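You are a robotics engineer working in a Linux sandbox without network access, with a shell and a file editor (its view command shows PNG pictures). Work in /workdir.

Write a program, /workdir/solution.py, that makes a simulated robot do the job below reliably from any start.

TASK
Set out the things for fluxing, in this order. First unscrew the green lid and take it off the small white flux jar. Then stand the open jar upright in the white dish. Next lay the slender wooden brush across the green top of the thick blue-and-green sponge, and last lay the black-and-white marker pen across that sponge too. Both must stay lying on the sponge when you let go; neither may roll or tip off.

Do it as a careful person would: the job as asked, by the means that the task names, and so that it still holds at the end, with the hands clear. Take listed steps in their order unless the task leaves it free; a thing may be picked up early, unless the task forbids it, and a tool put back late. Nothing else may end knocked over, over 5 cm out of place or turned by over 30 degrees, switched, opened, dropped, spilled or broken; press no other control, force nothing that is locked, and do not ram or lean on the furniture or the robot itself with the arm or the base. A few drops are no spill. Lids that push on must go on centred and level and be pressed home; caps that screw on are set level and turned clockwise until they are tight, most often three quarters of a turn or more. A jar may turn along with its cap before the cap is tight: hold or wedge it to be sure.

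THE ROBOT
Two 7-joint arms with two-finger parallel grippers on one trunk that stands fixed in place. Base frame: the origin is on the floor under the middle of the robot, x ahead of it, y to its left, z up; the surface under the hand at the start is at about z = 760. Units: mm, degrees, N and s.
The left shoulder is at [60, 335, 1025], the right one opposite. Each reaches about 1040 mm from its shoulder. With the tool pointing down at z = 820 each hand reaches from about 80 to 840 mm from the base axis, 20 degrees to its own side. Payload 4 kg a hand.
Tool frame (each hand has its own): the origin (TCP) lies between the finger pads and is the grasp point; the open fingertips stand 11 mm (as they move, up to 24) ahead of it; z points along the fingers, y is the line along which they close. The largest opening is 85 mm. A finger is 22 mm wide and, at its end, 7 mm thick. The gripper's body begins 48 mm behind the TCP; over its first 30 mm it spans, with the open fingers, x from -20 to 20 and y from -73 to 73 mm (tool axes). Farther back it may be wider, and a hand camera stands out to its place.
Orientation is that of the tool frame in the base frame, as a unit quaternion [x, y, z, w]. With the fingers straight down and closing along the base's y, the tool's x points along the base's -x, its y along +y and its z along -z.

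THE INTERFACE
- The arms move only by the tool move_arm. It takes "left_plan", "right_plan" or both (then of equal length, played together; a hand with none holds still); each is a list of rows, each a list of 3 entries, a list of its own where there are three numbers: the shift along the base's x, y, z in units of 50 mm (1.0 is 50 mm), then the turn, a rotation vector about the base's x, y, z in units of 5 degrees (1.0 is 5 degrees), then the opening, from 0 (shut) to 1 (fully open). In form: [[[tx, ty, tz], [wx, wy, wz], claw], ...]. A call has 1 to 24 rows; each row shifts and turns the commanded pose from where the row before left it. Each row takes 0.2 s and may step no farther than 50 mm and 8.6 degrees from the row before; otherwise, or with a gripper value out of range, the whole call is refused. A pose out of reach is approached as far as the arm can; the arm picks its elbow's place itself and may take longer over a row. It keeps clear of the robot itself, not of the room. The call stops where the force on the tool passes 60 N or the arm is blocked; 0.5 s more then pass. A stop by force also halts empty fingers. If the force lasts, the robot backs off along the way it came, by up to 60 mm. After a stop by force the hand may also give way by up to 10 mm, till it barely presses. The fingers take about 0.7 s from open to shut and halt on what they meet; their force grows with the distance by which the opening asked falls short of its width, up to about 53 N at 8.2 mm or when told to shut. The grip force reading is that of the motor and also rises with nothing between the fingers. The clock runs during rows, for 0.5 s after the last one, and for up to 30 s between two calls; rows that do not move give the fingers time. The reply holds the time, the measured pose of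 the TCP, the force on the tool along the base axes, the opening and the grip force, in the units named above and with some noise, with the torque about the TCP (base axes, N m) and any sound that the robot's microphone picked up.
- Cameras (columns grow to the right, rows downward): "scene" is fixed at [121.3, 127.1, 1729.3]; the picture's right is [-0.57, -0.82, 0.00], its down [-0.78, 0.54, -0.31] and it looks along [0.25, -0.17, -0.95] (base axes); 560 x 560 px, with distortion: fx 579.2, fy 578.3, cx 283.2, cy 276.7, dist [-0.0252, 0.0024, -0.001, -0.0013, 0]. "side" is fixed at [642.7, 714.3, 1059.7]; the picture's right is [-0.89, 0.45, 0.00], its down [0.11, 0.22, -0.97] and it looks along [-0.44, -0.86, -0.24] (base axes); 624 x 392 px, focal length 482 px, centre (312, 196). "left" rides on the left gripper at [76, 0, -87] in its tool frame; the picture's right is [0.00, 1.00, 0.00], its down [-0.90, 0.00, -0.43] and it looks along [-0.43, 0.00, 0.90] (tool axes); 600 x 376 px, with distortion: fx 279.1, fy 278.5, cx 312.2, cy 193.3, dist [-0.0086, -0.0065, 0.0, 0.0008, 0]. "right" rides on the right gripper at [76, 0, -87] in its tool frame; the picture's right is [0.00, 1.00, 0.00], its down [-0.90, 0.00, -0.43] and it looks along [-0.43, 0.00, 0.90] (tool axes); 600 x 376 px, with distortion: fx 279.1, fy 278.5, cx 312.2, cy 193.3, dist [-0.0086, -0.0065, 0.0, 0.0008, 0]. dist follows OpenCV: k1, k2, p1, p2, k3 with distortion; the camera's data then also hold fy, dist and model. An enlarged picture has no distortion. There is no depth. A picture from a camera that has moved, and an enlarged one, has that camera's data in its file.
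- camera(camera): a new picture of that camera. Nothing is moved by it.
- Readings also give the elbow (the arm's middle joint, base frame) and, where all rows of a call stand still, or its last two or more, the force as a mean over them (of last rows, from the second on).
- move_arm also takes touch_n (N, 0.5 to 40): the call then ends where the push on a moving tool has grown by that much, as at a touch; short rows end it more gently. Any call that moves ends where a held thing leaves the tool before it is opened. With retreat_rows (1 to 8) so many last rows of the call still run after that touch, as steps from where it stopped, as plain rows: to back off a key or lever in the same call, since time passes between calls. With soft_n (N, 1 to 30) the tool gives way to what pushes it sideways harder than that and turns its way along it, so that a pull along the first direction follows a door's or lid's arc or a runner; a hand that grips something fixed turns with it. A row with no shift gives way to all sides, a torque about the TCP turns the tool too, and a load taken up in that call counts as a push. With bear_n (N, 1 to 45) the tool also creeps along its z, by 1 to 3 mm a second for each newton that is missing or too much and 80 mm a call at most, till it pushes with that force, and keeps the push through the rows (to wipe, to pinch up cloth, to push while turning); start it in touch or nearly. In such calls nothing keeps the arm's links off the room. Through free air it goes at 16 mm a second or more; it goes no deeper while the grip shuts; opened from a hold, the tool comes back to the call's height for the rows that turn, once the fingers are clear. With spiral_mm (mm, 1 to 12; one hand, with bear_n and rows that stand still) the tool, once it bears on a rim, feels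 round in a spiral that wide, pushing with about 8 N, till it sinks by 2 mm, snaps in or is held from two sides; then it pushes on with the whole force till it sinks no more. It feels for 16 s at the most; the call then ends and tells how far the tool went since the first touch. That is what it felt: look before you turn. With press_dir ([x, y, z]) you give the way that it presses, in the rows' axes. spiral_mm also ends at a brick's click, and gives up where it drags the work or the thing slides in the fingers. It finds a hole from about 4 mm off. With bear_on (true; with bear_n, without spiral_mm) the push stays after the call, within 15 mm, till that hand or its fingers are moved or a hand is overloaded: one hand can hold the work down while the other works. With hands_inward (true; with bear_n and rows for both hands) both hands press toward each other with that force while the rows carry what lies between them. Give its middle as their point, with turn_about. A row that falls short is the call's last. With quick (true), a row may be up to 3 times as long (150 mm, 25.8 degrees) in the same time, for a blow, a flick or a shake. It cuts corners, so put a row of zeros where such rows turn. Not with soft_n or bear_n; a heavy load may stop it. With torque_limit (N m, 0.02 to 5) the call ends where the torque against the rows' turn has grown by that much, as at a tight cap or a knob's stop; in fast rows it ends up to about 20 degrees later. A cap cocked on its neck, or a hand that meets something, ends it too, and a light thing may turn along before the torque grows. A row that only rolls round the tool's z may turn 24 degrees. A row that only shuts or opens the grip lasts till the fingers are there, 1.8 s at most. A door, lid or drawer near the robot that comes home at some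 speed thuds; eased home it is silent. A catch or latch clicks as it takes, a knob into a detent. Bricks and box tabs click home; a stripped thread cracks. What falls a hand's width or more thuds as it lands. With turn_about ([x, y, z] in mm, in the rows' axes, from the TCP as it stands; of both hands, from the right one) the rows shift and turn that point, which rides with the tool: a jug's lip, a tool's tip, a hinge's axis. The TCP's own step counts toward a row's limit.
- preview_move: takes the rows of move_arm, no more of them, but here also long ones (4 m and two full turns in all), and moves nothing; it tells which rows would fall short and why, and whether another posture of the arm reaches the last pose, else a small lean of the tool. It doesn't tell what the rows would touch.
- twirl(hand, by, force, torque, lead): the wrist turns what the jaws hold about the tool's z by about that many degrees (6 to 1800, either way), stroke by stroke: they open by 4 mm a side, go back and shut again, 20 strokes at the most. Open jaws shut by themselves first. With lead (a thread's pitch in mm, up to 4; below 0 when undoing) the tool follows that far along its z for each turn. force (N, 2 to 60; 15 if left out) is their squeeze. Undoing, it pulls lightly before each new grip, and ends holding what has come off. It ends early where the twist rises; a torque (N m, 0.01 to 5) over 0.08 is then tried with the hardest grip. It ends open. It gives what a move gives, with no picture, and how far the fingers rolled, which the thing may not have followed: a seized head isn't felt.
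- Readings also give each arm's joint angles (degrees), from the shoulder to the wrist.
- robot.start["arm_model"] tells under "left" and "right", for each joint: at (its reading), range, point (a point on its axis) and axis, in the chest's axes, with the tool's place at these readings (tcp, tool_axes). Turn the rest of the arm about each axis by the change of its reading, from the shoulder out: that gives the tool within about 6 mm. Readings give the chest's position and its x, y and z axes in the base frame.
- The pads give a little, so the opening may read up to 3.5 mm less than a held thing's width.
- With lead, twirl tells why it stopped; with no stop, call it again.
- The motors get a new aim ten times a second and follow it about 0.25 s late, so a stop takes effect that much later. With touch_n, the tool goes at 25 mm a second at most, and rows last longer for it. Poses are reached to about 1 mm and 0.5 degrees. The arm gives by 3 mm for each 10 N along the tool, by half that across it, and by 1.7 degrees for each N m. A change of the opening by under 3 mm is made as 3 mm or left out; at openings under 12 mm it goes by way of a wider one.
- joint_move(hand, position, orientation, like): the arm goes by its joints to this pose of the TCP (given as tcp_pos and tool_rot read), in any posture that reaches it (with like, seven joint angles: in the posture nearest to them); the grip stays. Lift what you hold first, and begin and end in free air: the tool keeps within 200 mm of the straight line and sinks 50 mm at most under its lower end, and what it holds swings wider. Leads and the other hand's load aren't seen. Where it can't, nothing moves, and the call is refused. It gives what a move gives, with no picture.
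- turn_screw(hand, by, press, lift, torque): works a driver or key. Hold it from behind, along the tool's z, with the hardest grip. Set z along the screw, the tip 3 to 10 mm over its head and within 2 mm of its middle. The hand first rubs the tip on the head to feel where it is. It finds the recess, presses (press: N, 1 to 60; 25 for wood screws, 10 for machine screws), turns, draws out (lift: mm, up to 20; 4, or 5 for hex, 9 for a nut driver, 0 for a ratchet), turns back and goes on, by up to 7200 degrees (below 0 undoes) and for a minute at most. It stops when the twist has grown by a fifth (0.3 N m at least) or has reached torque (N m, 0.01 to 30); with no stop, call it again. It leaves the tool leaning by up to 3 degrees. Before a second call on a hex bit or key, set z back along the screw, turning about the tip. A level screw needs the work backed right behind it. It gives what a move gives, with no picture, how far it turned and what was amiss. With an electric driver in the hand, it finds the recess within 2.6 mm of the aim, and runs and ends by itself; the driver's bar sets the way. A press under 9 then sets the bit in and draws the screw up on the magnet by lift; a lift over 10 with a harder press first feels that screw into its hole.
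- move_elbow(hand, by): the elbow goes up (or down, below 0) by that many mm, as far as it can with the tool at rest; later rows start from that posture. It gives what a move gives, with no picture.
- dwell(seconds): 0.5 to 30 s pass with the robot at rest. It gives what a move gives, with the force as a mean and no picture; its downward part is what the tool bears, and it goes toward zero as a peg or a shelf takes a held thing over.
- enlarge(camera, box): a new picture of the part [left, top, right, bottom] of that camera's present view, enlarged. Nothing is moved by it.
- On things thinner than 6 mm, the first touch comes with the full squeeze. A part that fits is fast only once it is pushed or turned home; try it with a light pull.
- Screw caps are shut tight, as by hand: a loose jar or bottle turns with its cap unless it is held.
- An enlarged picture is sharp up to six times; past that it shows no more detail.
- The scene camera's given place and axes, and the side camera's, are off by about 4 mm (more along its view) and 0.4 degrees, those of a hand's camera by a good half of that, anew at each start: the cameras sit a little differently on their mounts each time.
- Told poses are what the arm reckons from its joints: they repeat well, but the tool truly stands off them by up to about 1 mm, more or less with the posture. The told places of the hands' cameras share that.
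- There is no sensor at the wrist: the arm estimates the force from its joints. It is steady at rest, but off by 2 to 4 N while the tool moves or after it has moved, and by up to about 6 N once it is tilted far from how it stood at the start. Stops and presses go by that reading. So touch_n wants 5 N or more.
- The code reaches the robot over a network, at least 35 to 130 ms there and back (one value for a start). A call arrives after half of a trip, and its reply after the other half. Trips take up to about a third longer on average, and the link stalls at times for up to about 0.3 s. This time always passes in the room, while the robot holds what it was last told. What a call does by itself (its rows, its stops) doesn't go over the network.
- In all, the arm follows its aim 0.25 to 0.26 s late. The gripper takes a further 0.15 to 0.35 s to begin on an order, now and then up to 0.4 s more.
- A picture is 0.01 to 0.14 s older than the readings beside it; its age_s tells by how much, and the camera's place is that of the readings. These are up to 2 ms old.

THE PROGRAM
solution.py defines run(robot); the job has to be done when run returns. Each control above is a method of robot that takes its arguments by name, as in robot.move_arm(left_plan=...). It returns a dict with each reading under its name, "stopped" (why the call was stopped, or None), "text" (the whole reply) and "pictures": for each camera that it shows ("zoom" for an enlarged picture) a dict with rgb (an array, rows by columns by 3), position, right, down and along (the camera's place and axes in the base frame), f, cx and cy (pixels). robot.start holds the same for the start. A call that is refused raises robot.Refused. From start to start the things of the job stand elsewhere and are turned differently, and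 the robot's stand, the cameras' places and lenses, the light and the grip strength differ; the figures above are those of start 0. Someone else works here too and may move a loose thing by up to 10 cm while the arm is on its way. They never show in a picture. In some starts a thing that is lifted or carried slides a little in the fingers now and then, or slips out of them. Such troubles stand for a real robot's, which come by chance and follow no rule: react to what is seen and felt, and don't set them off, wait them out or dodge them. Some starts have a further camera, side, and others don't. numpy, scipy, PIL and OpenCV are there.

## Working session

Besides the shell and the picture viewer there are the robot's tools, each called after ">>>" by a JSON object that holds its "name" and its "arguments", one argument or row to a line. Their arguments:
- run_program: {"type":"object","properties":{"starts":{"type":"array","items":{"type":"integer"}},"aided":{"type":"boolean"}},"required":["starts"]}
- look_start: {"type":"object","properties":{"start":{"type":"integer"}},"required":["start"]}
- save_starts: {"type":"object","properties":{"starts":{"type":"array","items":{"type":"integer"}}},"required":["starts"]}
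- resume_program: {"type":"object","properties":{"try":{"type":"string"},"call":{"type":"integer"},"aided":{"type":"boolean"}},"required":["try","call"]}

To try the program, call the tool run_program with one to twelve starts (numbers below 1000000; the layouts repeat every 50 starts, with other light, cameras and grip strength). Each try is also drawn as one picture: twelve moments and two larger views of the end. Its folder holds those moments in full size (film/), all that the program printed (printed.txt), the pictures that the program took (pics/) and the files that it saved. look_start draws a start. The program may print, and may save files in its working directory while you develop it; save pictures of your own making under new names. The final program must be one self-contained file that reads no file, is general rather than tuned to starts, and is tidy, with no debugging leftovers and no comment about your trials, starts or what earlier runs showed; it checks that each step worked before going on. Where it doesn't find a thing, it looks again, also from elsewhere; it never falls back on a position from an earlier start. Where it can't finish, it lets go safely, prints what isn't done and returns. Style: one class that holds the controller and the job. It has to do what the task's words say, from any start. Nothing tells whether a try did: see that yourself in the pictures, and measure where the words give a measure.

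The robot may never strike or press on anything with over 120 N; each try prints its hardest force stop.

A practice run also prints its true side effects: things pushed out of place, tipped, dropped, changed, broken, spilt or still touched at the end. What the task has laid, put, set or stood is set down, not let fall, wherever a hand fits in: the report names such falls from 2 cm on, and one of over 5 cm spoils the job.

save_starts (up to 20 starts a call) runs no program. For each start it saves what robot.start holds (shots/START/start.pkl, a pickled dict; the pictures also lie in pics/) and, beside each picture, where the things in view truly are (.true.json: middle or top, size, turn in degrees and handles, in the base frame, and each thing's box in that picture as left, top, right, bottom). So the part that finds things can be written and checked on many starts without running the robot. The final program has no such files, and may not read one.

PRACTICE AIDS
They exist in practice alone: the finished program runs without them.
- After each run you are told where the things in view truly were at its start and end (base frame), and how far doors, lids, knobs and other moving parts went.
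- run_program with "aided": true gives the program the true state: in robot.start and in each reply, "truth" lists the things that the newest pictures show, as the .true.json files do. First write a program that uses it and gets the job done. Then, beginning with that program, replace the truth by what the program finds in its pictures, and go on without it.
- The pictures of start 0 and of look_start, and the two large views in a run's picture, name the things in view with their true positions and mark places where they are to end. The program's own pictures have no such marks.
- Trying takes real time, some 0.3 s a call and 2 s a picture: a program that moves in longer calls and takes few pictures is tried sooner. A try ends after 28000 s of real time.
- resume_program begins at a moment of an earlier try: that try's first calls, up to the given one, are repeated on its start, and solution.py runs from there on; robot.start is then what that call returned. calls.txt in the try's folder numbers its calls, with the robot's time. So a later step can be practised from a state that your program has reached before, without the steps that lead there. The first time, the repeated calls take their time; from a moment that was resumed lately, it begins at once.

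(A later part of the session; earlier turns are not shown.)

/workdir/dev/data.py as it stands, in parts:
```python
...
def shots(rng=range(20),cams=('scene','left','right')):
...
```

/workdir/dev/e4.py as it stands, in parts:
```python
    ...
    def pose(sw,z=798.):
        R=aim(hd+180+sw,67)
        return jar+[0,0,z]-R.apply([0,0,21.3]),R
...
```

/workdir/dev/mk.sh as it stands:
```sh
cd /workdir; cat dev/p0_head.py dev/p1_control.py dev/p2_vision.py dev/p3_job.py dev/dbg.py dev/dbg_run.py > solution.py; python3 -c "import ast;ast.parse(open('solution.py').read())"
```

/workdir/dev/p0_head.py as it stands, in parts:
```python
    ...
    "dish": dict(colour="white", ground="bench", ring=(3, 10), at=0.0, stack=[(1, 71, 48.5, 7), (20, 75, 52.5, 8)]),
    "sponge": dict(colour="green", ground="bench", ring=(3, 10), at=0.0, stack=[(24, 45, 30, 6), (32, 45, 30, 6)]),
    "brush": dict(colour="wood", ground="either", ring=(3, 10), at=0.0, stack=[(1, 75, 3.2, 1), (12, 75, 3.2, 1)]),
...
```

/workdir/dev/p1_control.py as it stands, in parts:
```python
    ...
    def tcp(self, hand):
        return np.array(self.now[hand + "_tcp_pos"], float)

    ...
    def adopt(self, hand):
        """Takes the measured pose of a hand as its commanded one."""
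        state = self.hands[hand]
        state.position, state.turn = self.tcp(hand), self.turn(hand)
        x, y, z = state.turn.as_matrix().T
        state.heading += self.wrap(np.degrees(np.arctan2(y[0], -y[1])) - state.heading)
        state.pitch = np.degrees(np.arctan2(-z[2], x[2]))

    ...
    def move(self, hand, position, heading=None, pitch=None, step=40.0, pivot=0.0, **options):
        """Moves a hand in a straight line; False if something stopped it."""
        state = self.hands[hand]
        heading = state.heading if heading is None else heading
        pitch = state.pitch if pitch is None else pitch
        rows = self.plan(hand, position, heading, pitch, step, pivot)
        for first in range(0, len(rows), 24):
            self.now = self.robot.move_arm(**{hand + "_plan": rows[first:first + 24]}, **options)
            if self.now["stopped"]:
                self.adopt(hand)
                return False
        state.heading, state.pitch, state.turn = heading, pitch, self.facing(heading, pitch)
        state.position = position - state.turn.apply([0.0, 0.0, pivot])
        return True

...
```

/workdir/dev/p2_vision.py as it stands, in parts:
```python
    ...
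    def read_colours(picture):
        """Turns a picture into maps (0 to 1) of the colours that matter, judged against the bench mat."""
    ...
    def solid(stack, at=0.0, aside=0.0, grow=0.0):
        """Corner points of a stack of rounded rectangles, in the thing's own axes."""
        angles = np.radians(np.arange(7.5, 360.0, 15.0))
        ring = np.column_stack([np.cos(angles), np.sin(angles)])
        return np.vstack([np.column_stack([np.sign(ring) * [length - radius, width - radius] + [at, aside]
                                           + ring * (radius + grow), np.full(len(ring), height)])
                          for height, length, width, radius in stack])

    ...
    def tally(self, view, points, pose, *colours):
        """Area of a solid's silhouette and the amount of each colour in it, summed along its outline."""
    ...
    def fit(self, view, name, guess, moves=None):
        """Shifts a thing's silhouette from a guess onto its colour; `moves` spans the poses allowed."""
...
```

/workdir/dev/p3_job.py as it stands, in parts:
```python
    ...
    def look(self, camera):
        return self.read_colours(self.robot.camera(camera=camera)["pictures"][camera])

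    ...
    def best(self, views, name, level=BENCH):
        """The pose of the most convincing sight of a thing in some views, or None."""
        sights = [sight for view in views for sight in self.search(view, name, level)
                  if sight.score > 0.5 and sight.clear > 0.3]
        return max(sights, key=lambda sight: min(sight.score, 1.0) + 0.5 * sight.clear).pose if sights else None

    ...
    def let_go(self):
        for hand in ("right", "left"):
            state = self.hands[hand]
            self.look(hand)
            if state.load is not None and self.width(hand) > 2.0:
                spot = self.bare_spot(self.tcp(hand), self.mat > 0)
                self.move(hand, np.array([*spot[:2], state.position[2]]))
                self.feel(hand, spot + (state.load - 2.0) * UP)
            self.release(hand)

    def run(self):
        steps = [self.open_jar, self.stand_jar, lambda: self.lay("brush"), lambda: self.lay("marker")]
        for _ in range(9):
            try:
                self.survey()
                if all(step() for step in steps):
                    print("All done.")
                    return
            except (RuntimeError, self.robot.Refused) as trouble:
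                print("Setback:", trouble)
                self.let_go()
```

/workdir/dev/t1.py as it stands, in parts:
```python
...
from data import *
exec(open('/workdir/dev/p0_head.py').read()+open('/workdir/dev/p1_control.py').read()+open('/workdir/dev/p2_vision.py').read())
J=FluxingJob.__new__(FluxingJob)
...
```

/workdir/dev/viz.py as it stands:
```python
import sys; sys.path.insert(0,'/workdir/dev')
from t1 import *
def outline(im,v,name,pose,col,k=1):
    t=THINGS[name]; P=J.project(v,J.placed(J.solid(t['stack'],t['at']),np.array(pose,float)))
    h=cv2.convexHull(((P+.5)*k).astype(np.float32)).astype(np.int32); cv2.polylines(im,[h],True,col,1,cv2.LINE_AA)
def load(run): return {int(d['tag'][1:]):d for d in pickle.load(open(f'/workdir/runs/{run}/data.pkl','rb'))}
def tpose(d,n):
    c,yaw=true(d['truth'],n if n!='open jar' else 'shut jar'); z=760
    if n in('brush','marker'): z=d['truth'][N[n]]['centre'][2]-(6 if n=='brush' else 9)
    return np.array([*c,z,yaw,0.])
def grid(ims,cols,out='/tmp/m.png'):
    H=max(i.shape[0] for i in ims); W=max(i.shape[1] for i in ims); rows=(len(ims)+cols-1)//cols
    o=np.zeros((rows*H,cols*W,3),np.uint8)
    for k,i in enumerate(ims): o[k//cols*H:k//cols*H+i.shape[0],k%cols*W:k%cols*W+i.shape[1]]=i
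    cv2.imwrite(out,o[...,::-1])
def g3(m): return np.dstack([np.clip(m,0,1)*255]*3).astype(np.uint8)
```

View /tmp/m.png

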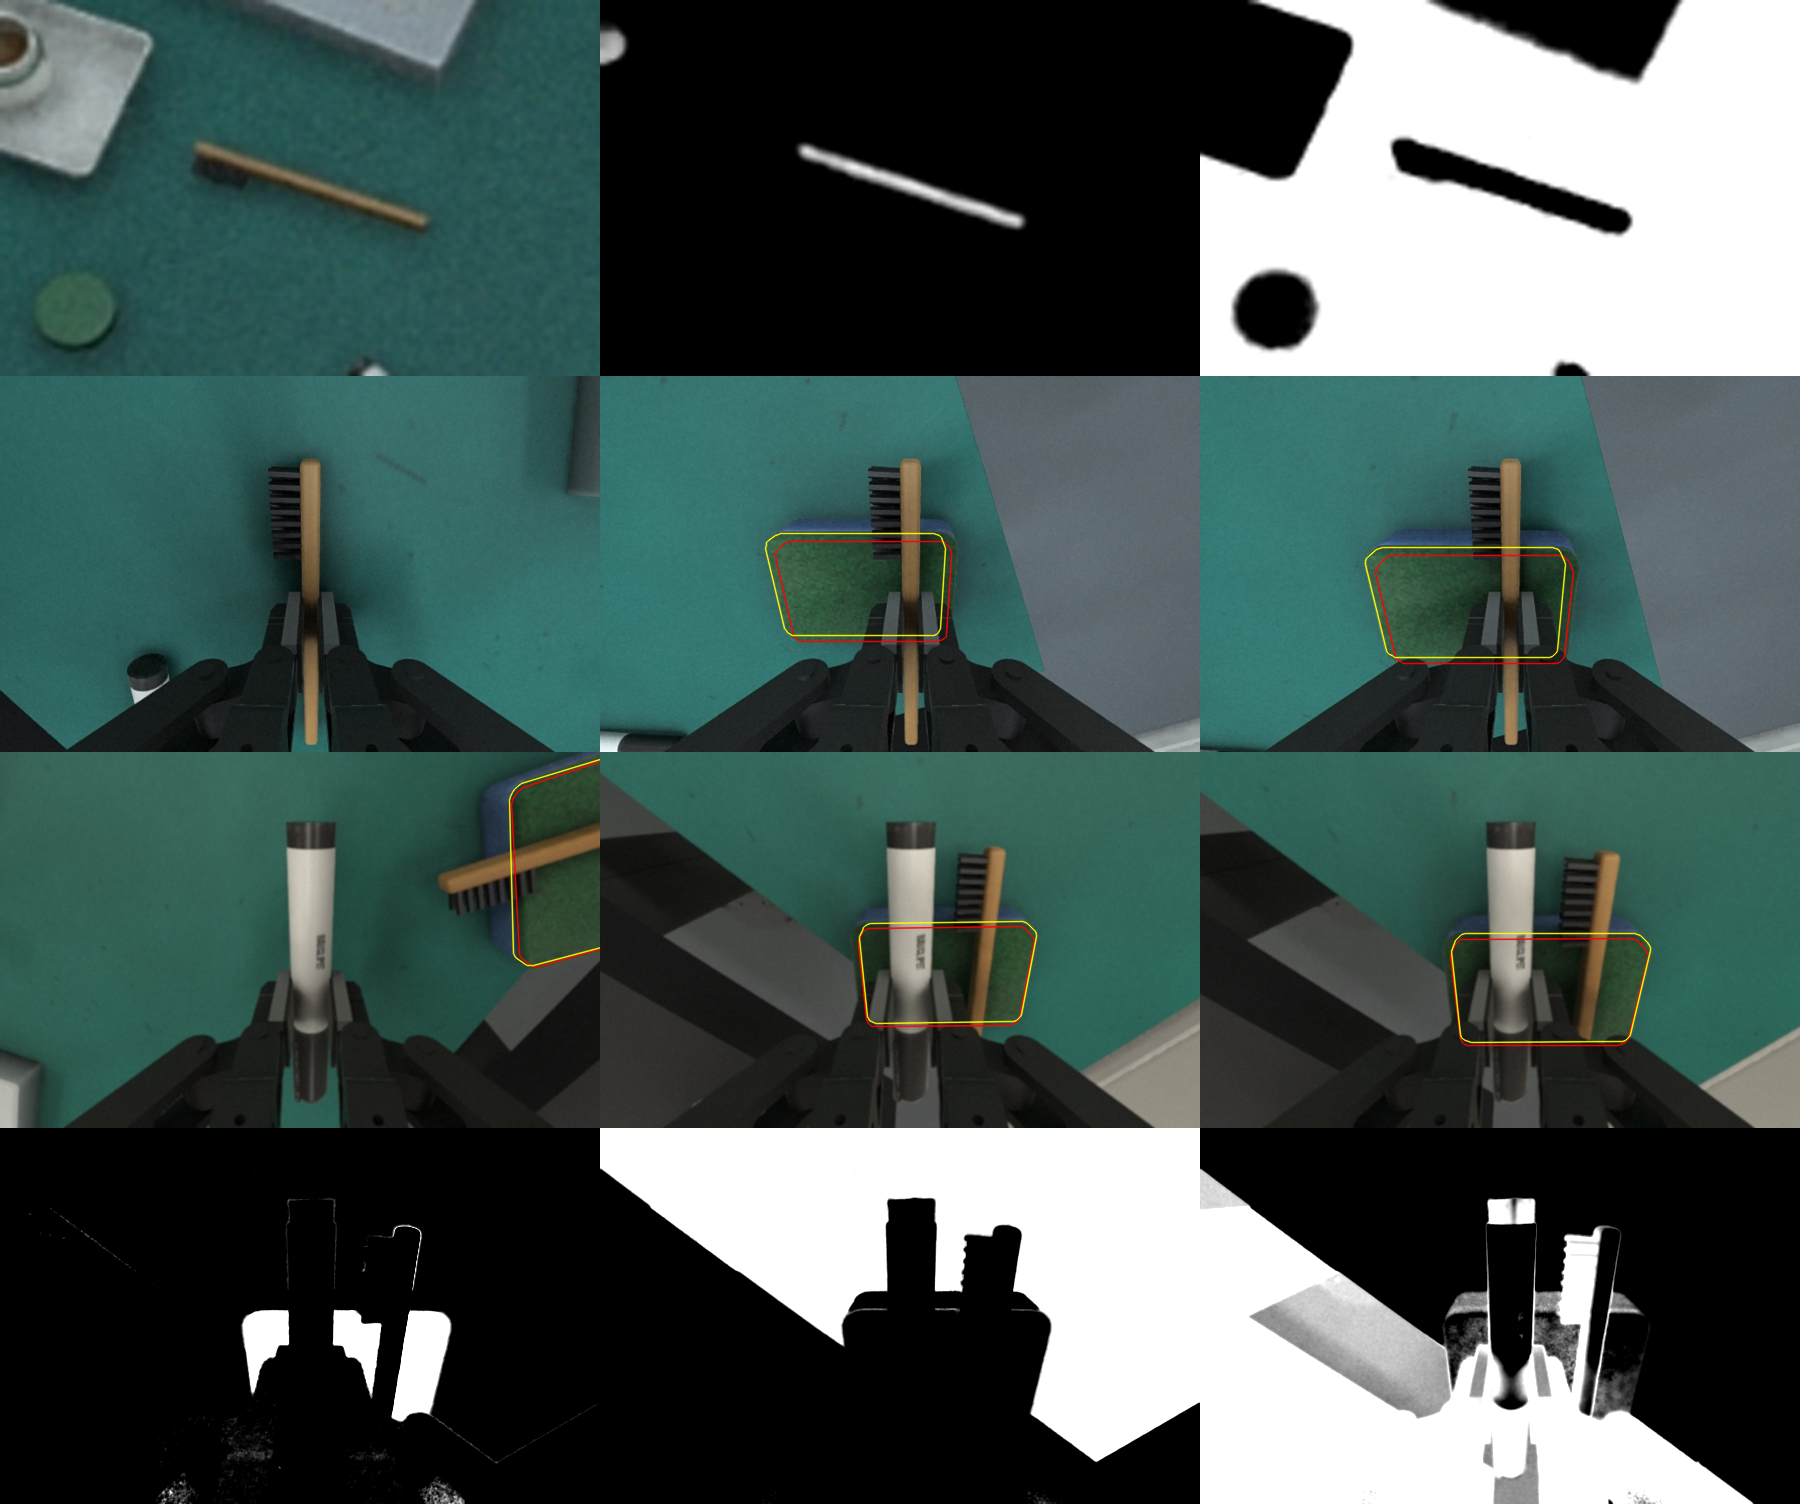

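```bash
cd /workdir/dev; cat > t4.py <<'E'
from viz import *
D=list(shots(cams=('right',)))
for s in(1,2): D+=[d for d in pickle.load(open(f'/workdir/runs/007_start{s}/data.pkl','rb')) if d['cam']!='scene']
for r in('011_start0','011_start2'): D+=[d for d in load(r).values() if d['cam']=='right']
for d in D:
    v=J.read_colours(d['pic']); p=tpose(d,'sponge'); s=J.fit(v,'sponge',p)
    if s.score<0.85: continue
    def f(x):
        pts=J.solid([(x[6],x[3],x[4],x[5]),(32,x[3],x[4],x[5])]); a,o=J.tally(v,pts,s.pose+[x[0],x[1],0,x[2],0],'green'); return a-2*o
    x0=np.array([0,0,0,45,30,6,24.]); x=minimize(f,x0,method='Nelder-Mead',options=dict(initial_simplex=np.vstack([x0,x0+2*np.eye(7)]),maxfev=1500,xatol=.05,fatol=1e9)).x
    print(d['tag'],np.round(np.linalg.norm(d['pic']['position']-p[:3])),x[3:].round(1),(s.pose[:2]+x[:2]-p[:2]).round(1))
E
python3 t4.py | head -40
```

```text
s2 395.0 [46.5 32.3  6.8 19.4] [-3.4 -4.1]
s4 346.0 [47.3 31.1  6.  22.9] [1.3 2.6]
s5 366.0 [45.6 31.6  6.1 22.8] [ 4.7 -1.1]
s8 419.0 [46.6 31.5  5.5 21.4] [-0.3 -3.4]
s9 434.0 [46.5 31.1  6.9 23.9] [ 1.3 -1.2]
s11 398.0 [46.2 31.2  4.5 24.3] [1.  2.3]
s13 364.0 [48.  31.4  3.1 20.7] [5.4 1.5]
s14 413.0 [45.5 31.3  5.7 23.7] [1.8 3. ]
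s15 400.0 [46.4 32.4  6.8 19.5] [ 1.3 -2.1]
s16 412.0 [46.9 31.   5.1 23.1] [-0.9  1.7]
s17 449.0 [46.3 31.4  4.9 23.5] [ 3.6 -0.6]
s18 313.0 [47.8 32.   5.3 18.9] [-1.9  0.6]
survey 576.0 [46.6 31.4  6.3 24.7] [-2.2 -4.9]
survey 472.0 [46.4 31.8  5.4 23.2] [-1.5  0.1]
marker 303.0 [44.7 29.7  6.7 23.8] [-0. -1.]
sponge 239.0 [47.4 31.4  6.2 22.9] [ 0.3 -0. ]
sponge_low 183.0 [47.1 31.1  5.9 24. ] [ 0.7 -0.1]
survey 462.0 [47.  31.5  4.4 21.5] [-2.3 -3.8]
sponge 239.0 [48.1 32.1  4.3 22.4] [-1.3 -0.8]
c5 420.0 [45.5 33.5  4.3 21.3] [-0.   1.7]
c118 174.0 [45.3 30.   6.3 26.3] [-206.7   29.5]
c5 404.0 [48.3 32.8  5.6 20.6] [ 1.9 -0.3]
c54 404.0 [48.6 33.   9.  20.1] [ 2.2 -0.5]
c84 404.0 [48.4 33.   9.4 33.7] [ 2.5 -0.6]
c92 404.0 [48.3 32.9  5.8 21.6] [ 2.2 -0.5]
c100 404.0 [48.5 33.   9.3 20.3] [ 2.2 -0.5]
c108 404.0 [48.4 33.   8.1 18.5] [ 2.1 -0.5]
c116 404.0 [48.4 33.   9.4 20.7] [ 2.2 -0.5]
c161 251.0 [48.2 31.6  4.8 20.3] [ 2.4 -1. ]
```

```bash
cd /workdir; python3 - <<'E'
h=open('/workdir/dev/p0_head.py').read()
h=h.replace('''    "sponge": dict(colour="green", ground="bench", ring=(3, 10), at=0.0, stack=[(24, 45, 30, 6), (32, 45, 30, 6)]),''','''    "sponge": dict(colour="green", ground="bench", ring=(3, 10), at=0.0, stack=[(23, 47, 31.3, 6), (32, 47, 31.3, 6)]),''')
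open('/workdir/dev/p0_head.py','w').write(h)
s=open('/workdir/dev/p3_job.py').read()
s=s.replace('''                  if sight.score > 0.5 and sight.clear > 0.3]
        return max(sights, key=lambda sight: min(sight.score, 1.0) + 0.5 * sight.clear).pose if sights else None''','''                  if sight.score > 0.38 and sight.score * sight.clear > 0.23]
        return max(sights, key=lambda sight: sight.score * sight.clear).pose if sights else None''')
s=s.replace('''        for hand in ("right", "left"):
            state = self.hands[hand]
            self.look(hand)
            if''','''        for hand in ("right", "left"):
            state = self.hands[hand]
            if state.position[2] > 1000: continue
            self.look(hand)
            if''')
s=s.replace('for _ in range(9):','for _ in range(12):')
open('/workdir/dev/p3_job.py','w').write(s)
c=open('/workdir/dev/p1_control.py').read()
c=c.replace('''            if self.now["stopped"]:
                self.adopt(hand)
                return False''','''            if self.now["stopped"]:
                self.adopt(hand)
                if state.load is not None and "left the tool" in self.now["stopped"]:
                    state.load = None
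                    raise RuntimeError(f"something slipped out of the {hand} hand")
                return False''')
open('/workdir/dev/p1_control.py','w').write(c)
E
sh dev/mk.sh
```

```text
(no output)
```

>>> {"name": "run_program", "arguments": {
  "starts": [3,4,5,6,7,8,9,10],
  "aided": true
}}

```text
start 3: the program ran to its end; ended at 191 s after 132 calls; force stops 0; side effects: none; picture: runs/012_start3/film.png
truly, at the start (base frame, mm): flux jar middle [350.0, 150.0, 781.0], turned 90.0 degrees; white weighing dish top [470.0, 150.0, 762.0], turned 90.0 degrees; flux brush middle [459.0, -50.0, 766.0], turned 90.0 degrees; bench sponge middle [327.0, -240.0, 776.0]; marker pen middle [323.0, -96.0, 769.0], turned -81.0 degrees; inspection stamp middle [625.0, -220.0, 788.0], turned 100.0 degrees; weighing dish middle [470.0, 150.0, 770.0], turned 90.0 degrees; flux jar lid middle [350.0, 150.0, 800.0], turned 90.0 degrees; potentiometer shaft middle [684.0, 225.0, 778.0], turned to 150.0 degrees (shut 0.0, open 300.0); potentiometer shaft middle [672.0, 98.0, 780.0], turned to 150.0 degrees (shut 0.0, open 300.0); potentiometer shaft middle [698.0, 241.0, 778.0], turned to 150.0 degrees (shut 0.0, open 300.0); potentiometer shaft middle [683.0, 110.0, 780.0], turned to 150.0 degrees (shut 0.0, open 300.0); bagged potentiometer middle [688.0, 225.0, 766.0], turned 178.0 degrees; potentiometer shaft middle [667.0, 83.0, 780.0], turned to 150.0 degrees (shut 0.0, open 300.0); bagged potentiometer middle [690.0, 257.0, 769.0], turned 5.0 degrees; potentiometer shaft middle [698.0, 120.0, 780.0], turned to 150.0 degrees (shut 0.0, open 300.0)
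truly, at the end (base frame, mm): flux jar middle [471.0, 148.0, 785.0], turned 90.0 degrees; white weighing dish top [470.0, 150.0, 762.0], turned 90.0 degrees; flux brush middle [322.0, -255.0, 798.0], turned 15.0 degrees; bench sponge middle [327.0, -240.0, 776.0]; marker pen middle [331.0, -219.0, 800.0], turned -166.0 degrees; extractor fan middle [689.0, 620.0, 860.0], turned to -0.0 degrees (shut 0.0, open 360.0); clean filter cassette middle [675.0, -350.0, 766.0], turned 90.0 degrees; weighing dish middle [470.0, 150.0, 770.0], turned 90.0 degrees; inspection stamp middle [625.0, -220.0, 788.0], turned 100.0 degrees; fume extractor middle [700.0, 620.0, 847.0], turned 90.0 degrees; ink pad middle [710.0, -485.0, 765.0], turned -180.0 degrees; potentiometer shaft middle [707.0, 281.0, 778.0], turned to 150.0 degrees (shut 0.0, open 300.0); bagged potentiometer middle [690.0, 257.0, 769.0], turned 5.0 degrees; bagged potentiometer middle [711.0, 299.0, 768.0], turned -70.0 degrees; bagged potentiometer middle [718.0, 320.0, 766.0], turned -37.0 degrees; bagged potentiometer middle [703.0, 281.0, 766.0], turned -3.0 degrees
truly, parts that move: potentiometer shaft turns from 0 (shut) to 300 (open) degrees: 150 at the start, 150 to 150 on the way, 150 at the end; potentiometer shaft turns from 0 (shut) to 300 (open) degrees: 150 at the start, 150 to 150 on the way, 150 at the end; potentiometer shaft turns from 0 (shut) to 300 (open) degrees: 150 at the start, 150 to 150 on the way, 150 at the end; potentiometer shaft turns from 0 (shut) to 300 (open) degrees: 150 at the start, 150 to 150 on the way, 150 at the end; potentiometer shaft turns from 0 (shut) to 300 (open) degrees: 150 at the start, 150 to 150 on the way, 150 at the end; potentiometer shaft turns from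 0 (shut) to 300 (open) degrees: 150 at the start, 150 to 150 on the way, 150 at the end; extractor fan turns from 0 (shut) to 360 (open) degrees: -0 at the start, -0 to -0 on the way, -0 at the end; potentiometer shaft turns from 0 (shut) to 300 (open) degrees: 150 at the start, 150 to 150 on the way, 150 at the end
All done.

start 4: the program ran to its end; ended at 196 s after 132 calls; force stops 0; side effects: none; picture: runs/012_start4/film.png
truly, at the start (base frame, mm): flux jar middle [450.0, 150.0, 781.0], turned 90.0 degrees; white weighing dish top [570.0, 150.0, 762.0], turned 90.0 degrees; flux brush middle [559.0, -50.0, 766.0], turned 90.0 degrees; bench sponge middle [528.0, -184.0, 776.0]; marker pen middle [415.0, -205.0, 769.0], turned -56.0 degrees; flux jar lid middle [450.0, 150.0, 800.0], turned 90.0 degrees; weighing dish middle [570.0, 150.0, 770.0], turned 90.0 degrees; inspection stamp middle [725.0, -220.0, 788.0], turned 100.0 degrees; clean filter cassette middle [775.0, -350.0, 766.0], turned 90.0 degrees; batch card middle [810.0, -240.0, 760.0], turned 93.0 degrees; potentiometer shaft middle [784.0, 225.0, 778.0], turned to 150.0 degrees (shut 0.0, open 300.0); potentiometer shaft middle [772.0, 98.0, 780.0], turned to 150.0 degrees (shut 0.0, open 300.0); bagged potentiometer middle [788.0, 225.0, 766.0], turned 178.0 degrees; potentiometer shaft middle [767.0, 83.0, 780.0], turned to 150.0 degrees (shut 0.0, open 300.0); bagged potentiometer middle [790.0, 257.0, 769.0], turned 5.0 degrees; potentiometer shaft middle [783.0, 110.0, 780.0], turned to 150.0 degrees (shut 0.0, open 300.0)
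truly, at the end (base frame, mm): flux jar middle [570.0, 149.0, 785.0], turned 89.0 degrees; white weighing dish top [570.0, 150.0, 762.0], turned 90.0 degrees; flux brush middle [545.0, -193.0, 798.0], turned 87.0 degrees; bench sponge middle [528.0, -184.0, 776.0]; marker pen middle [521.0, -190.0, 800.0], turned 87.0 degrees; weighing dish middle [570.0, 150.0, 770.0], turned 90.0 degrees
truly, parts that move: potentiometer shaft turns from 0 (shut) to 300 (open) degrees: 150 at the start, 150 to 150 on the way, 150 at the end; potentiometer shaft turns from 0 (shut) to 300 (open) degrees: 150 at the start, 150 to 150 on the way, 150 at the end; potentiometer shaft turns from 0 (shut) to 300 (open) degrees: 150 at the start, 150 to 150 on the way, 150 at the end; potentiometer shaft turns from 0 (shut) to 300 (open) degrees: 150 at the start, 150 to 150 on the way, 150 at the end; potentiometer shaft turns from 0 (shut) to 300 (open) degrees: 150 at the start, 150 to 150 on the way, 150 at the end; lead wire turns from 0 (shut) to 100 (open) degrees: -0.1 at the start, -0.1 to -0.1 on the way, -0.1 at the end; lead wire turns from 0 (shut) to 100 (open) degrees: -0.1 at the start, -0.1 to -0.1 on the way, -0.1 at the end; lead wire turns from 0 (shut) to 100 (open) degrees: 0.1 at the start, 0.1 to 0.1 on the way, 0.1 at the end
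All done.

start 5: the program ran to its end; ended at 188 s after 127 calls; force stops 0; side effects: none; picture: runs/012_start5/film.png
truly, at the start (base frame, mm): flux jar middle [400.0, 200.0, 781.0], turned 90.0 degrees; white weighing dish top [520.0, 200.0, 762.0], turned 90.0 degrees; flux brush middle [509.0, 0.0, 766.0], turned 90.0 degrees; bench sponge middle [434.0, -344.0, 776.0]; marker pen middle [334.0, 161.0, 769.0], turned -81.0 degrees; flux jar lid middle [400.0, 200.0, 800.0], turned 90.0 degrees; weighing dish middle [520.0, 200.0, 770.0], turned 90.0 degrees; inspection stamp middle [675.0, -170.0, 788.0], turned 100.0 degrees; clean filter cassette middle [725.0, -300.0, 766.0], turned 90.0 degrees; potentiometer shaft middle [722.0, 148.0, 780.0], turned to 150.0 degrees (shut 0.0, open 300.0); potentiometer shaft middle [718.0, 133.0, 780.0], turned to 150.0 degrees (shut 0.0, open 300.0); potentiometer shaft middle [734.0, 275.0, 778.0], turned to 150.0 degrees (shut 0.0, open 300.0); potentiometer shaft middle [733.0, 160.0, 780.0], turned to 150.0 degrees (shut 0.0, open 300.0); wired potentiometer middle [726.0, 146.0, 769.0], turned 158.0 degrees; batch card middle [760.0, -190.0, 760.0], turned 93.0 degrees; wired potentiometer middle [721.0, 132.0, 769.0], turned 165.0 degrees
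truly, at the end (base frame, mm): flux jar middle [521.0, 199.0, 785.0], turned 90.0 degrees; white weighing dish top [520.0, 200.0, 762.0], turned 90.0 degrees; flux brush middle [435.0, -360.0, 798.0], turned 23.0 degrees; bench sponge middle [434.0, -344.0, 776.0]; marker pen middle [435.0, -321.0, 800.0], turned -158.0 degrees; weighing dish middle [520.0, 200.0, 770.0], turned 90.0 degrees; flux jar lid middle [425.0, 99.0, 766.0], turned 17.0 degrees
truly, parts that move: potentiometer shaft turns from 0 (shut) to 300 (open) degrees: 150 at the start, 150 to 150 on the way, 150 at the end; potentiometer shaft turns from 0 (shut) to 300 (open) degrees: 150 at the start, 150 to 150 on the way, 150 at the end; potentiometer shaft turns from 0 (shut) to 300 (open) degrees: 150 at the start, 150 to 150 on the way, 150 at the end; potentiometer shaft turns from 0 (shut) to 300 (open) degrees: 150 at the start, 150 to 150 on the way, 150 at the end; lead wire turns from 0 (shut) to 100 (open) degrees: -0.1 at the start, -0.1 to -0.1 on the way, -0.1 at the end; lead wire turns from 0 (shut) to 100 (open) degrees: -0.1 at the start, -0.1 to -0.1 on the way, -0.1 at the end; lead wire turns from 0 (shut) to 100 (open) degrees: -0.4 at the start, -0.4 to -0.4 on the way, -0.4 at the end; lead plug turns from 0 (shut) to 100 (open) degrees: -0 at the start, -0 to -0 on the way, -0 at the end
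All done.

start 6: the program ran to its end; ended at 191 s after 133 calls; force stops 0; side effects: none; picture: runs/012_start6/film.png
truly, at the start (base frame, mm): flux jar middle [450.0, 250.0, 781.0], turned 90.0 degrees; white weighing dish top [570.0, 250.0, 762.0], turned 90.0 degrees; flux brush middle [559.0, 50.0, 766.0], turned 90.0 degrees; bench sponge middle [396.0, -198.0, 776.0]; marker pen middle [421.0, -20.0, 769.0], turned -9.0 degrees; flux jar lid middle [450.0, 250.0, 800.0], turned 90.0 degrees; weighing dish middle [570.0, 250.0, 770.0], turned 90.0 degrees; inspection stamp middle [725.0, -120.0, 788.0], turned 100.0 degrees; potentiometer shaft middle [767.0, 183.0, 780.0], turned to 150.0 degrees (shut 0.0, open 300.0); potentiometer shaft middle [772.0, 198.0, 780.0], turned to 150.0 degrees (shut 0.0, open 300.0); potentiometer shaft middle [783.0, 210.0, 780.0], turned to 150.0 degrees (shut 0.0, open 300.0); wired potentiometer middle [771.0, 182.0, 769.0], turned 165.0 degrees; wired potentiometer middle [775.0, 197.0, 769.0], turned 158.0 degrees; clean filter cassette middle [775.0, -250.0, 766.0], turned 90.0 degrees; wired potentiometer middle [786.0, 208.0, 769.0], turned 151.0 degrees; potentiometer shaft middle [798.0, 220.0, 780.0], turned to 150.0 degrees (shut 0.0, open 300.0)
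truly, at the end (base frame, mm): flux jar middle [570.0, 249.0, 785.0], turned 89.0 degrees; white weighing dish top [570.0, 250.0, 762.0], turned 90.0 degrees; flux brush middle [374.0, -206.0, 798.0], turned 93.0 degrees; bench sponge middle [396.0, -198.0, 776.0]; marker pen middle [416.0, -202.0, 801.0], turned 93.0 degrees; weighing dish middle [570.0, 250.0, 770.0], turned 90.0 degrees; flux jar lid middle [450.0, 151.0, 766.0], turned 16.0 degrees
truly, parts that move: potentiometer shaft turns from 0 (shut) to 300 (open) degrees: 150 at the start, 150 to 150 on the way, 150 at the end; potentiometer shaft turns from 0 (shut) to 300 (open) degrees: 150 at the start, 150 to 150 on the way, 150 at the end; potentiometer shaft turns from 0 (shut) to 300 (open) degrees: 150 at the start, 150 to 150 on the way, 150 at the end; potentiometer shaft turns from 0 (shut) to 300 (open) degrees: 150 at the start, 150 to 150 on the way, 150 at the end; potentiometer shaft turns from 0 (shut) to 300 (open) degrees: 150 at the start, 150 to 150 on the way, 150 at the end; lead wire turns from 0 (shut) to 100 (open) degrees: -0.1 at the start, -0.1 to -0.1 on the way, -0.1 at the end; lead wire turns from 0 (shut) to 100 (open) degrees: -0.1 at the start, -0.1 to -0.1 on the way, -0.1 at the end; lead wire turns from 0 (shut) to 100 (open) degrees: 0.1 at the start, 0.1 to 0.1 on the way, 0.1 at the end
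All done.

start 7: the program ran to its end; ended at 204 s after 138 calls; force stops 0; side effects: none; picture: runs/012_start7/film.png
truly, at the start (base frame, mm): flux jar middle [450.0, 200.0, 781.0], turned 90.0 degrees; white weighing dish top [570.0, 200.0, 762.0], turned 90.0 degrees; flux brush middle [559.0, 0.0, 766.0], turned 90.0 degrees; bench sponge middle [467.0, -143.0, 776.0]; marker pen middle [565.0, -219.0, 769.0], turned 74.0 degrees; flux jar lid middle [450.0, 200.0, 800.0], turned 90.0 degrees; inspection stamp middle [725.0, -170.0, 788.0], turned 100.0 degrees; weighing dish middle [570.0, 200.0, 770.0], turned 90.0 degrees; clean filter cassette middle [775.0, -300.0, 766.0], turned 90.0 degrees; batch card middle [810.0, -190.0, 760.0], turned 93.0 degrees; potentiometer shaft middle [772.0, 148.0, 780.0], turned to 150.0 degrees (shut 0.0, open 300.0); potentiometer shaft middle [784.0, 275.0, 778.0], turned to 150.0 degrees (shut 0.0, open 300.0); potentiometer shaft middle [767.0, 133.0, 780.0], turned to 150.0 degrees (shut 0.0, open 300.0); potentiometer shaft middle [783.0, 160.0, 780.0], turned to 150.0 degrees (shut 0.0, open 300.0); wired potentiometer middle [775.0, 147.0, 769.0], turned 158.0 degrees; bagged potentiometer middle [788.0, 275.0, 766.0], turned 178.0 degrees
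truly, at the end (base frame, mm): flux jar middle [571.0, 197.0, 785.0], turned 90.0 degrees; white weighing dish top [570.0, 200.0, 762.0], turned 90.0 degrees; flux brush middle [472.0, -118.0, 798.0], turned -31.0 degrees; bench sponge middle [467.0, -143.0, 776.0]; marker pen middle [457.0, -160.0, 801.0], turned -31.0 degrees; weighing dish middle [570.0, 200.0, 770.0], turned 90.0 degrees; flux jar lid middle [455.0, 99.0, 766.0], turned 15.0 degrees
truly, parts that move: potentiometer shaft turns from 0 (shut) to 300 (open) degrees: 150 at the start, 150 to 150 on the way, 150 at the end; potentiometer shaft turns from 0 (shut) to 300 (open) degrees: 150 at the start, 150 to 150 on the way, 150 at the end; potentiometer shaft turns from 0 (shut) to 300 (open) degrees: 150 at the start, 150 to 150 on the way, 150 at the end; potentiometer shaft turns from 0 (shut) to 300 (open) degrees: 150 at the start, 150 to 150 on the way, 150 at the end; potentiometer shaft turns from 0 (shut) to 300 (open) degrees: 150 at the start, 150 to 150 on the way, 150 at the end; potentiometer shaft turns from 0 (shut) to 300 (open) degrees: 150 at the start, 150 to 150 on the way, 150 at the end; lead wire turns from 0 (shut) to 100 (open) degrees: -0.1 at the start, -0.1 to -0.1 on the way, -0.1 at the end; lead wire turns from 0 (shut) to 100 (open) degrees: -0.1 at the start, -0.1 to -0.1 on the way, -0.1 at the end
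All done.

start 8: the program ran to its end; ended at 190 s after 131 calls; force stops 0; side effects: none; picture: runs/012_start8/film.png
truly, at the start (base frame, mm): flux jar middle [400.0, 150.0, 781.0], turned 90.0 degrees; white weighing dish top [520.0, 150.0, 762.0], turned 90.0 degrees; flux brush middle [509.0, -50.0, 766.0], turned 90.0 degrees; bench sponge middle [404.0, -446.0, 776.0]; marker pen middle [357.0, -213.0, 769.0], turned -55.0 degrees; flux jar lid middle [400.0, 150.0, 800.0], turned 90.0 degrees; weighing dish middle [520.0, 150.0, 770.0], turned 90.0 degrees; inspection stamp middle [675.0, -220.0, 788.0], turned 100.0 degrees; potentiometer shaft middle [717.0, 83.0, 780.0], turned to 150.0 degrees (shut 0.0, open 300.0); potentiometer shaft middle [722.0, 98.0, 780.0], turned to 150.0 degrees (shut 0.0, open 300.0); potentiometer shaft middle [733.0, 110.0, 780.0], turned to 150.0 degrees (shut 0.0, open 300.0); wired potentiometer middle [721.0, 82.0, 769.0], turned 165.0 degrees; wired potentiometer middle [726.0, 97.0, 769.0], turned 158.0 degrees; clean filter cassette middle [725.0, -350.0, 766.0], turned 90.0 degrees; wired potentiometer middle [736.0, 108.0, 769.0], turned 151.0 degrees; potentiometer shaft middle [748.0, 120.0, 780.0], turned to 150.0 degrees (shut 0.0, open 300.0)
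truly, at the end (base frame, mm): flux jar middle [522.0, 146.0, 785.0], turned 87.0 degrees; white weighing dish top [520.0, 150.0, 762.0], turned 90.0 degrees; flux brush middle [407.0, -461.0, 798.0], turned 49.0 degrees; bench sponge middle [404.0, -446.0, 776.0]; marker pen middle [389.0, -435.0, 801.0], turned 50.0 degrees; weighing dish middle [520.0, 150.0, 770.0], turned 90.0 degrees; inspection stamp middle [675.0, -220.0, 788.0], turned 100.0 degrees; clean filter cassette middle [725.0, -350.0, 766.0], turned 90.0 degrees
truly, parts that move: potentiometer shaft turns from 0 (shut) to 300 (open) degrees: 150 at the start, 150 to 150 on the way, 150 at the end; potentiometer shaft turns from 0 (shut) to 300 (open) degrees: 150 at the start, 150 to 150 on the way, 150 at the end; potentiometer shaft turns from 0 (shut) to 300 (open) degrees: 150 at the start, 150 to 150 on the way, 150 at the end; potentiometer shaft turns from 0 (shut) to 300 (open) degrees: 150 at the start, 150 to 150 on the way, 150 at the end; extractor fan turns from 0 (shut) to 360 (open) degrees: -0 at the start, -0 to -0 on the way, -0 at the end; lead wire turns from 0 (shut) to 100 (open) degrees: -0.1 at the start, -0.1 to -0.1 on the way, -0.1 at the end
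All done.

start 9: the program ran to its end; ended at 194 s after 134 calls; force stops 0; side effects: none; picture: runs/012_start9/film.png
truly, at the start (base frame, mm): flux jar middle [400.0, 250.0, 781.0], turned 90.0 degrees; white weighing dish top [520.0, 250.0, 762.0], turned 90.0 degrees; flux brush middle [509.0, 50.0, 766.0], turned 90.0 degrees; bench sponge middle [502.0, -283.0, 776.0]; marker pen middle [359.0, 6.0, 769.0], turned 21.0 degrees; weighing dish middle [520.0, 250.0, 770.0], turned 90.0 degrees; flux jar lid middle [400.0, 250.0, 800.0], turned 90.0 degrees; potentiometer shaft middle [734.0, 325.0, 778.0], turned to 150.0 degrees (shut 0.0, open 300.0); potentiometer shaft middle [748.0, 341.0, 778.0], turned to 150.0 degrees (shut 0.0, open 300.0); bagged potentiometer middle [738.0, 325.0, 766.0], turned 178.0 degrees; bagged potentiometer middle [740.0, 357.0, 769.0], turned 5.0 degrees; potentiometer shaft middle [722.0, 198.0, 780.0], turned to 150.0 degrees (shut 0.0, open 300.0); potentiometer shaft middle [733.0, 210.0, 780.0], turned to 150.0 degrees (shut 0.0, open 300.0); potentiometer shaft middle [718.0, 183.0, 780.0], turned to 150.0 degrees (shut 0.0, open 300.0); bagged potentiometer middle [751.0, 342.0, 766.0], turned -161.0 degrees; potentiometer shaft middle [757.0, 380.0, 778.0], turned to 150.0 degrees (shut 0.0, open 300.0)
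truly, at the end (base frame, mm): flux jar middle [521.0, 247.0, 785.0], turned 89.0 degrees; white weighing dish top [520.0, 250.0, 762.0], turned 90.0 degrees; flux brush middle [524.0, -262.0, 798.0], turned -67.0 degrees; bench sponge middle [502.0, -283.0, 776.0]; marker pen middle [482.0, -284.0, 800.0], turned -69.0 degrees; weighing dish middle [520.0, 250.0, 770.0], turned 90.0 degrees; flux jar lid middle [408.0, 149.0, 766.0], turned 17.0 degrees
truly, parts that move: potentiometer shaft turns from 0 (shut) to 300 (open) degrees: 150 at the start, 150 to 150 on the way, 150 at the end; potentiometer shaft turns from 0 (shut) to 300 (open) degrees: 150 at the start, 150 to 150 on the way, 150 at the end; potentiometer shaft turns from 0 (shut) to 300 (open) degrees: 150 at the start, 150 to 150 on the way, 150 at the end; potentiometer shaft turns from 0 (shut) to 300 (open) degrees: 150 at the start, 150 to 150 on the way, 150 at the end; potentiometer shaft turns from 0 (shut) to 300 (open) degrees: 150 at the start, 150 to 150 on the way, 150 at the end; potentiometer shaft turns from 0 (shut) to 300 (open) degrees: 150 at the start, 150 to 150 on the way, 150 at the end; potentiometer shaft turns from 0 (shut) to 300 (open) degrees: 150 at the start, 150 to 150 on the way, 150 at the end; lead wire turns from 0 (shut) to 100 (open) degrees: -0.1 at the start, -0.1 to -0.1 on the way, -0.1 at the end
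All done.

start 10: the program ran to its end; ended at 184 s after 134 calls; force stops 0; side effects: none; picture: runs/012_start10/film.png
truly, at the start (base frame, mm): flux jar middle [350.0, 150.0, 781.0], turned 90.0 degrees; white weighing dish top [470.0, 150.0, 762.0], turned 90.0 degrees; flux brush middle [459.0, -50.0, 766.0], turned 90.0 degrees; bench sponge middle [370.0, -25.0, 776.0]; marker pen middle [322.0, -215.0, 769.0], turned -170.0 degrees; inspection stamp middle [625.0, -220.0, 788.0], turned 100.0 degrees; flux jar lid middle [350.0, 150.0, 800.0], turned 90.0 degrees; weighing dish middle [470.0, 150.0, 770.0], turned 90.0 degrees; batch card middle [710.0, -240.0, 760.0], turned 93.0 degrees; clean filter cassette middle [675.0, -350.0, 766.0], turned 90.0 degrees; potentiometer shaft middle [684.0, 225.0, 778.0], turned to 150.0 degrees (shut 0.0, open 300.0); potentiometer shaft middle [698.0, 241.0, 778.0], turned to 150.0 degrees (shut 0.0, open 300.0); bagged potentiometer middle [690.0, 257.0, 769.0], turned 5.0 degrees; potentiometer shaft middle [707.0, 280.0, 778.0], turned to 150.0 degrees (shut 0.0, open 300.0); bagged potentiometer middle [688.0, 225.0, 766.0], turned 178.0 degrees; bagged potentiometer middle [701.0, 242.0, 766.0], turned -161.0 degrees
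truly, at the end (base frame, mm): flux jar middle [470.0, 149.0, 785.0], turned 90.0 degrees; white weighing dish top [470.0, 150.0, 762.0], turned 90.0 degrees; flux brush middle [366.0, 2.0, 798.0], turned -13.0 degrees; bench sponge middle [370.0, -25.0, 776.0]; marker pen middle [375.0, -44.0, 801.0], turned 166.0 degrees; extractor fan middle [689.0, 620.0, 860.0], turned to -0.0 degrees (shut 0.0, open 360.0); clean filter cassette middle [675.0, -350.0, 766.0], turned 90.0 degrees; weighing dish middle [470.0, 150.0, 770.0], turned 90.0 degrees; inspection stamp middle [625.0, -220.0, 788.0], turned 100.0 degrees; fume extractor middle [700.0, 620.0, 847.0], turned 90.0 degrees; ink pad middle [710.0, -485.0, 765.0], turned -180.0 degrees; potentiometer shaft middle [707.0, 280.0, 778.0], turned to 150.0 degrees (shut 0.0, open 300.0); bagged potentiometer middle [722.0, 342.0, 768.0], turned 30.0 degrees; bagged potentiometer middle [690.0, 257.0, 769.0], turned 5.0 degrees; bagged potentiometer middle [712.0, 298.0, 768.0], turned -70.0 degrees; bagged potentiometer middle [718.0, 319.0, 766.0], turned -37.0 degrees
truly, parts that move: potentiometer shaft turns from 0 (shut) to 300 (open) degrees: 150 at the start, 150 to 150 on the way, 150 at the end; potentiometer shaft turns from 0 (shut) to 300 (open) degrees: 150 at the start, 150 to 150 on the way, 150 at the end; potentiometer shaft turns from 0 (shut) to 300 (open) degrees: 150 at the start, 150 to 150 on the way, 150 at the end; extractor fan turns from 0 (shut) to 360 (open) degrees: -0 at the start, -0 to -0 on the way, -0 at the end; potentiometer shaft turns from 0 (shut) to 300 (open) degrees: 150 at the start, 150 to 150 on the way, 150 at the end; potentiometer shaft turns from 0 (shut) to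 300 (open) degrees: 150 at the start, 150 to 150 on the way, 150 at the end; potentiometer shaft turns from 0 (shut) to 300 (open) degrees: 150 at the start, 150 to 150 on the way, 150 at the end; potentiometer shaft turns from 0 (shut) to 300 (open) degrees: 150 at the start, 150 to 150 on the way, 150 at the end
All done.
```

```bash
cd /workdir/dev; cat > sm.py <<'E'
import sys,re,glob,ast,numpy as np
for r in sys.argv[1:]:
  for f in sorted(glob.glob(f'/workdir/runs/{r}*/log.txt'),key=lambda f:int(f.split('start')[1].split('/')[0])):
    T={}; out=[]; tcp={}; w={}; held={}; err={}; n=0; fn=''
    for l in open(f):
        m=re.match(r'(\d+) (\S+) ([LR]) t \S+ (\[.*?\]) F .* w (\S+)',l)
        if m:
            n=int(m[1]); fn=m[2]; h=m[3]; tcp[h]=np.array(eval(m[4])); w[h]=float(m[5])
            if 'STOP' in l and 'changed by' not in l: out.append(f'{n}:STOP {l.split("STOP")[1][28:70]}')
        m=re.match(r'\s+TRUE (\w+) (\[.*?\]) (\S+) (\S+)',l)
        if m:
            k=m[1]; p=np.array(eval(m[2])); old=T.get(k); T[k]=p
            near=[h for h in tcp if np.linalg.norm((tcp[h]-p)[:2])<25 and tcp[h][2]-p[2]<45]
            if old is not None and not near and np.linalg.norm(p-old)>8: out.append(f'{n}:{k} moved {(p-old).round().astype(int).tolist()} in {fn[:34]}')
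            if near and p[2]>803 and k!='lid' or near and k=='lid' and p[2]>815:
                d=p-tcp[near[0]]; held.setdefault(k,[]).append(f'{np.hypot(*d[:2]):.0f}/{d[2]:.0f}/{m[4]}')
        m=re.match(r'\s+SEEN ([a-z ]+) (\[.*?\])',l)
        if m and prev.startswith('  PRINT sight'):
            k=m[1].split()[-1]; p=np.array(eval(m[2])); t=T.get(k)
            if t is not None:
                e=np.linalg.norm((p[:2]-t[:2])+(5.8*np.array([-np.sin(np.radians(p[3])),np.cos(np.radians(p[3]))]) if k=='brush' else 0)); err[m[1]]=max(err.get(m[1],0),round(e,1))
        if 'Setback' in l or 'pull' in l or 'holder' in l and 'PRINT' in l or 'Traceback' in l: out.append(l.strip()[6:50])
        prev=l
    print(f.split('/')[3],'|','; '.join(out)); print('     held',{k:' '.join(dict.fromkeys(v)) for k,v in held.items()},'err',{k:float(v) for k,v in err.items()})
E
python3 sm.py 011 012
```

```text
011_start0 | holder -85.0 17.481646278470024; pull 4 4.600000000000023; 108:marker moved [-23, -60, 1] in move<reach<close_in<lay
     held {'lid': '8/41/0 9/-17/0', 'jar': '2/-33/0', 'brush': '10/-20/90 11/-22/90 10/-22/90', 'marker': '4/-16/34 4/-16/35'} err {'shut jar': 3.7, 'open jar': 3.0, 'dish': 1.4, 'brush': 2.4, 'sponge': 4.3, 'marker': 14.9}
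011_start1 | holder -85.0 17.2975564254173; pull 4 4.399999999999977; 65:STOP ): the held thing left the tool; the comma; 65:jar moved [104, 8, -26] in move<reach<close_in<stand_jar; Setback: the left hand was stopped: stopped 
     held {'lid': '14/40/1 8/-19/1', 'jar': '1/-32/0', 'brush': '11/-22/90 11/-21/90', 'marker': '1/-18/1 2/-18/1 1/-18/0'} err {'shut jar': 2.7, 'open jar': 1.8, 'brush': 0.8, 'sponge': 2.5, 'marker': 5.5}
011_start2 | holder -95.0 8.011744207250672; pull 4 5.899999999999977; 58:jar moved [10, 82, 0] in move<reach<close_in<stand_jar; Setback: the brush is not to be seen; Setback: the brush is not to be seen; Setback: the brush is not to be seen; Setback: the brush is not to be seen; 128:STOP d): the held thing left the tool; the comm; 128:brush moved [-17, -74, -48] in move<reach<close_in<lay; Setback: the right hand was stopped: stopped; 147:STOP d): the held thing left the tool; the comm
     held {'lid': '12/42/0 8/-18/0', 'jar': '2/-32/1', 'brush': '12/-21/89 12/-22/90'} err {'shut jar': 2.0, 'open jar': 2.0, 'dish': 1.3, 'brush': 3.0, 'sponge': 5.8}
012_start3 | holder -90.0 11.00184021557714; pull 4 3.7999999999999545
     held {'lid': '13/42/0 6/-19/0', 'jar': '0/-32/0', 'brush': '12/-20/90', 'marker': '2/-19/1 2/-18/1'} err {'shut jar': 3.2, 'open jar': 1.8, 'dish': 1.5, 'brush': 2.8, 'sponge': 2.0, 'marker': 3.0}
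012_start4 | holder -85.0 12.41815557998906; pull 4 5.2000000000000455; 106:marker moved [-7, -53, 0] in move<reach<close_in<lay
     held {'lid': '12/41/0 8/-18/0', 'jar': '2/-33/0', 'brush': '8/-21/90', 'marker': '2/-17/3 1/-17/3'} err {'shut jar': 3.4, 'open jar': 1.7, 'dish': 1.5, 'brush': 2.4, 'sponge': 2.8, 'marker': 4.8}
012_start5 | holder -90.0 7.55039734077912; pull 4 5.199999999999932
     held {'lid': '11/42/0 8/-18/0', 'jar': '0/-33/0 0/-32/0 1/-32/0', 'brush': '7/-21/90 6/-22/90', 'marker': '7/-18/0'} err {'shut jar': 1.3, 'open jar': 1.6, 'dish': 1.1, 'brush': 4.8, 'sponge': 3.8, 'marker': 4.8}
012_start6 | holder -90.0 6.985949083180583; pull 4 5.199999999999932
     held {'lid': '8/45/0 11/-17/0', 'jar': '1/-33/0 0/-33/0', 'brush': '8/-21/89 8/-22/89 9/-21/89', 'marker': '1/-17/0 2/-17/0 1/-16/0'} err {'shut jar': 3.6, 'open jar': 2.2, 'dish': 1.6, 'brush': 3.6, 'sponge': 4.1, 'marker': 2.9}
012_start7 | holder -85.0 16.52851962126521; pull 4 4.7999999999999545; 58:jar moved [-4, 82, 0] in move<reach<close_in<stand_jar
     held {'lid': '13/42/0 9/-18/0', 'jar': '1/-32/0 1/-33/0', 'brush': '12/-22/89 12/-21/89', 'marker': '3/-18/6 3/-19/6'} err {'shut jar': 2.9, 'open jar': 3.0, 'dish': 2.4, 'brush': 2.6, 'sponge': 2.6, 'marker': 4.7}
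012_start8 | holder -85.0 14.443362393144369; pull 4 4.5
     held {'lid': '12/42/0 7/-18/0', 'jar': '3/-33/0 3/-32/0', 'brush': '10/-19/90 11/-20/90', 'marker': '2/-18/1 3/-18/2'} err {'shut jar': 3.9, 'open jar': 3.9, 'dish': 3.3, 'brush': 2.3, 'sponge': 3.2, 'marker': 7.4}
012_start9 | holder -85.0 13.289089483368818; pull 4 4.699999999999932; 83:brush moved [48, 35, 0] in move<reach<close_in<lay
     held {'lid': '12/41/0 6/-20/0', 'jar': '1/-33/0 1/-32/0 2/-32/0', 'brush': '11/-20/90 11/-21/90', 'marker': '1/-19/1 2/-18/1'} err {'shut jar': 2.8, 'open jar': 2.9, 'dish': 2.9, 'brush': 2.5, 'sponge': 1.7, 'marker': 2.2}
012_start10 | holder -90.0 10.82385331221574; pull 4 4.600000000000023
     held {'lid': '11/40/1 9/-18/1', 'jar': '1/-33/0 0/-33/0', 'brush': '9/-20/90 8/-20/90', 'marker': '6/-18/4 6/-17/4'} err {'shut jar': 3.0, 'open jar': 2.4, 'dish': 1.7, 'brush': 2.3, 'sponge': 3.3, 'marker': 4.4}
```

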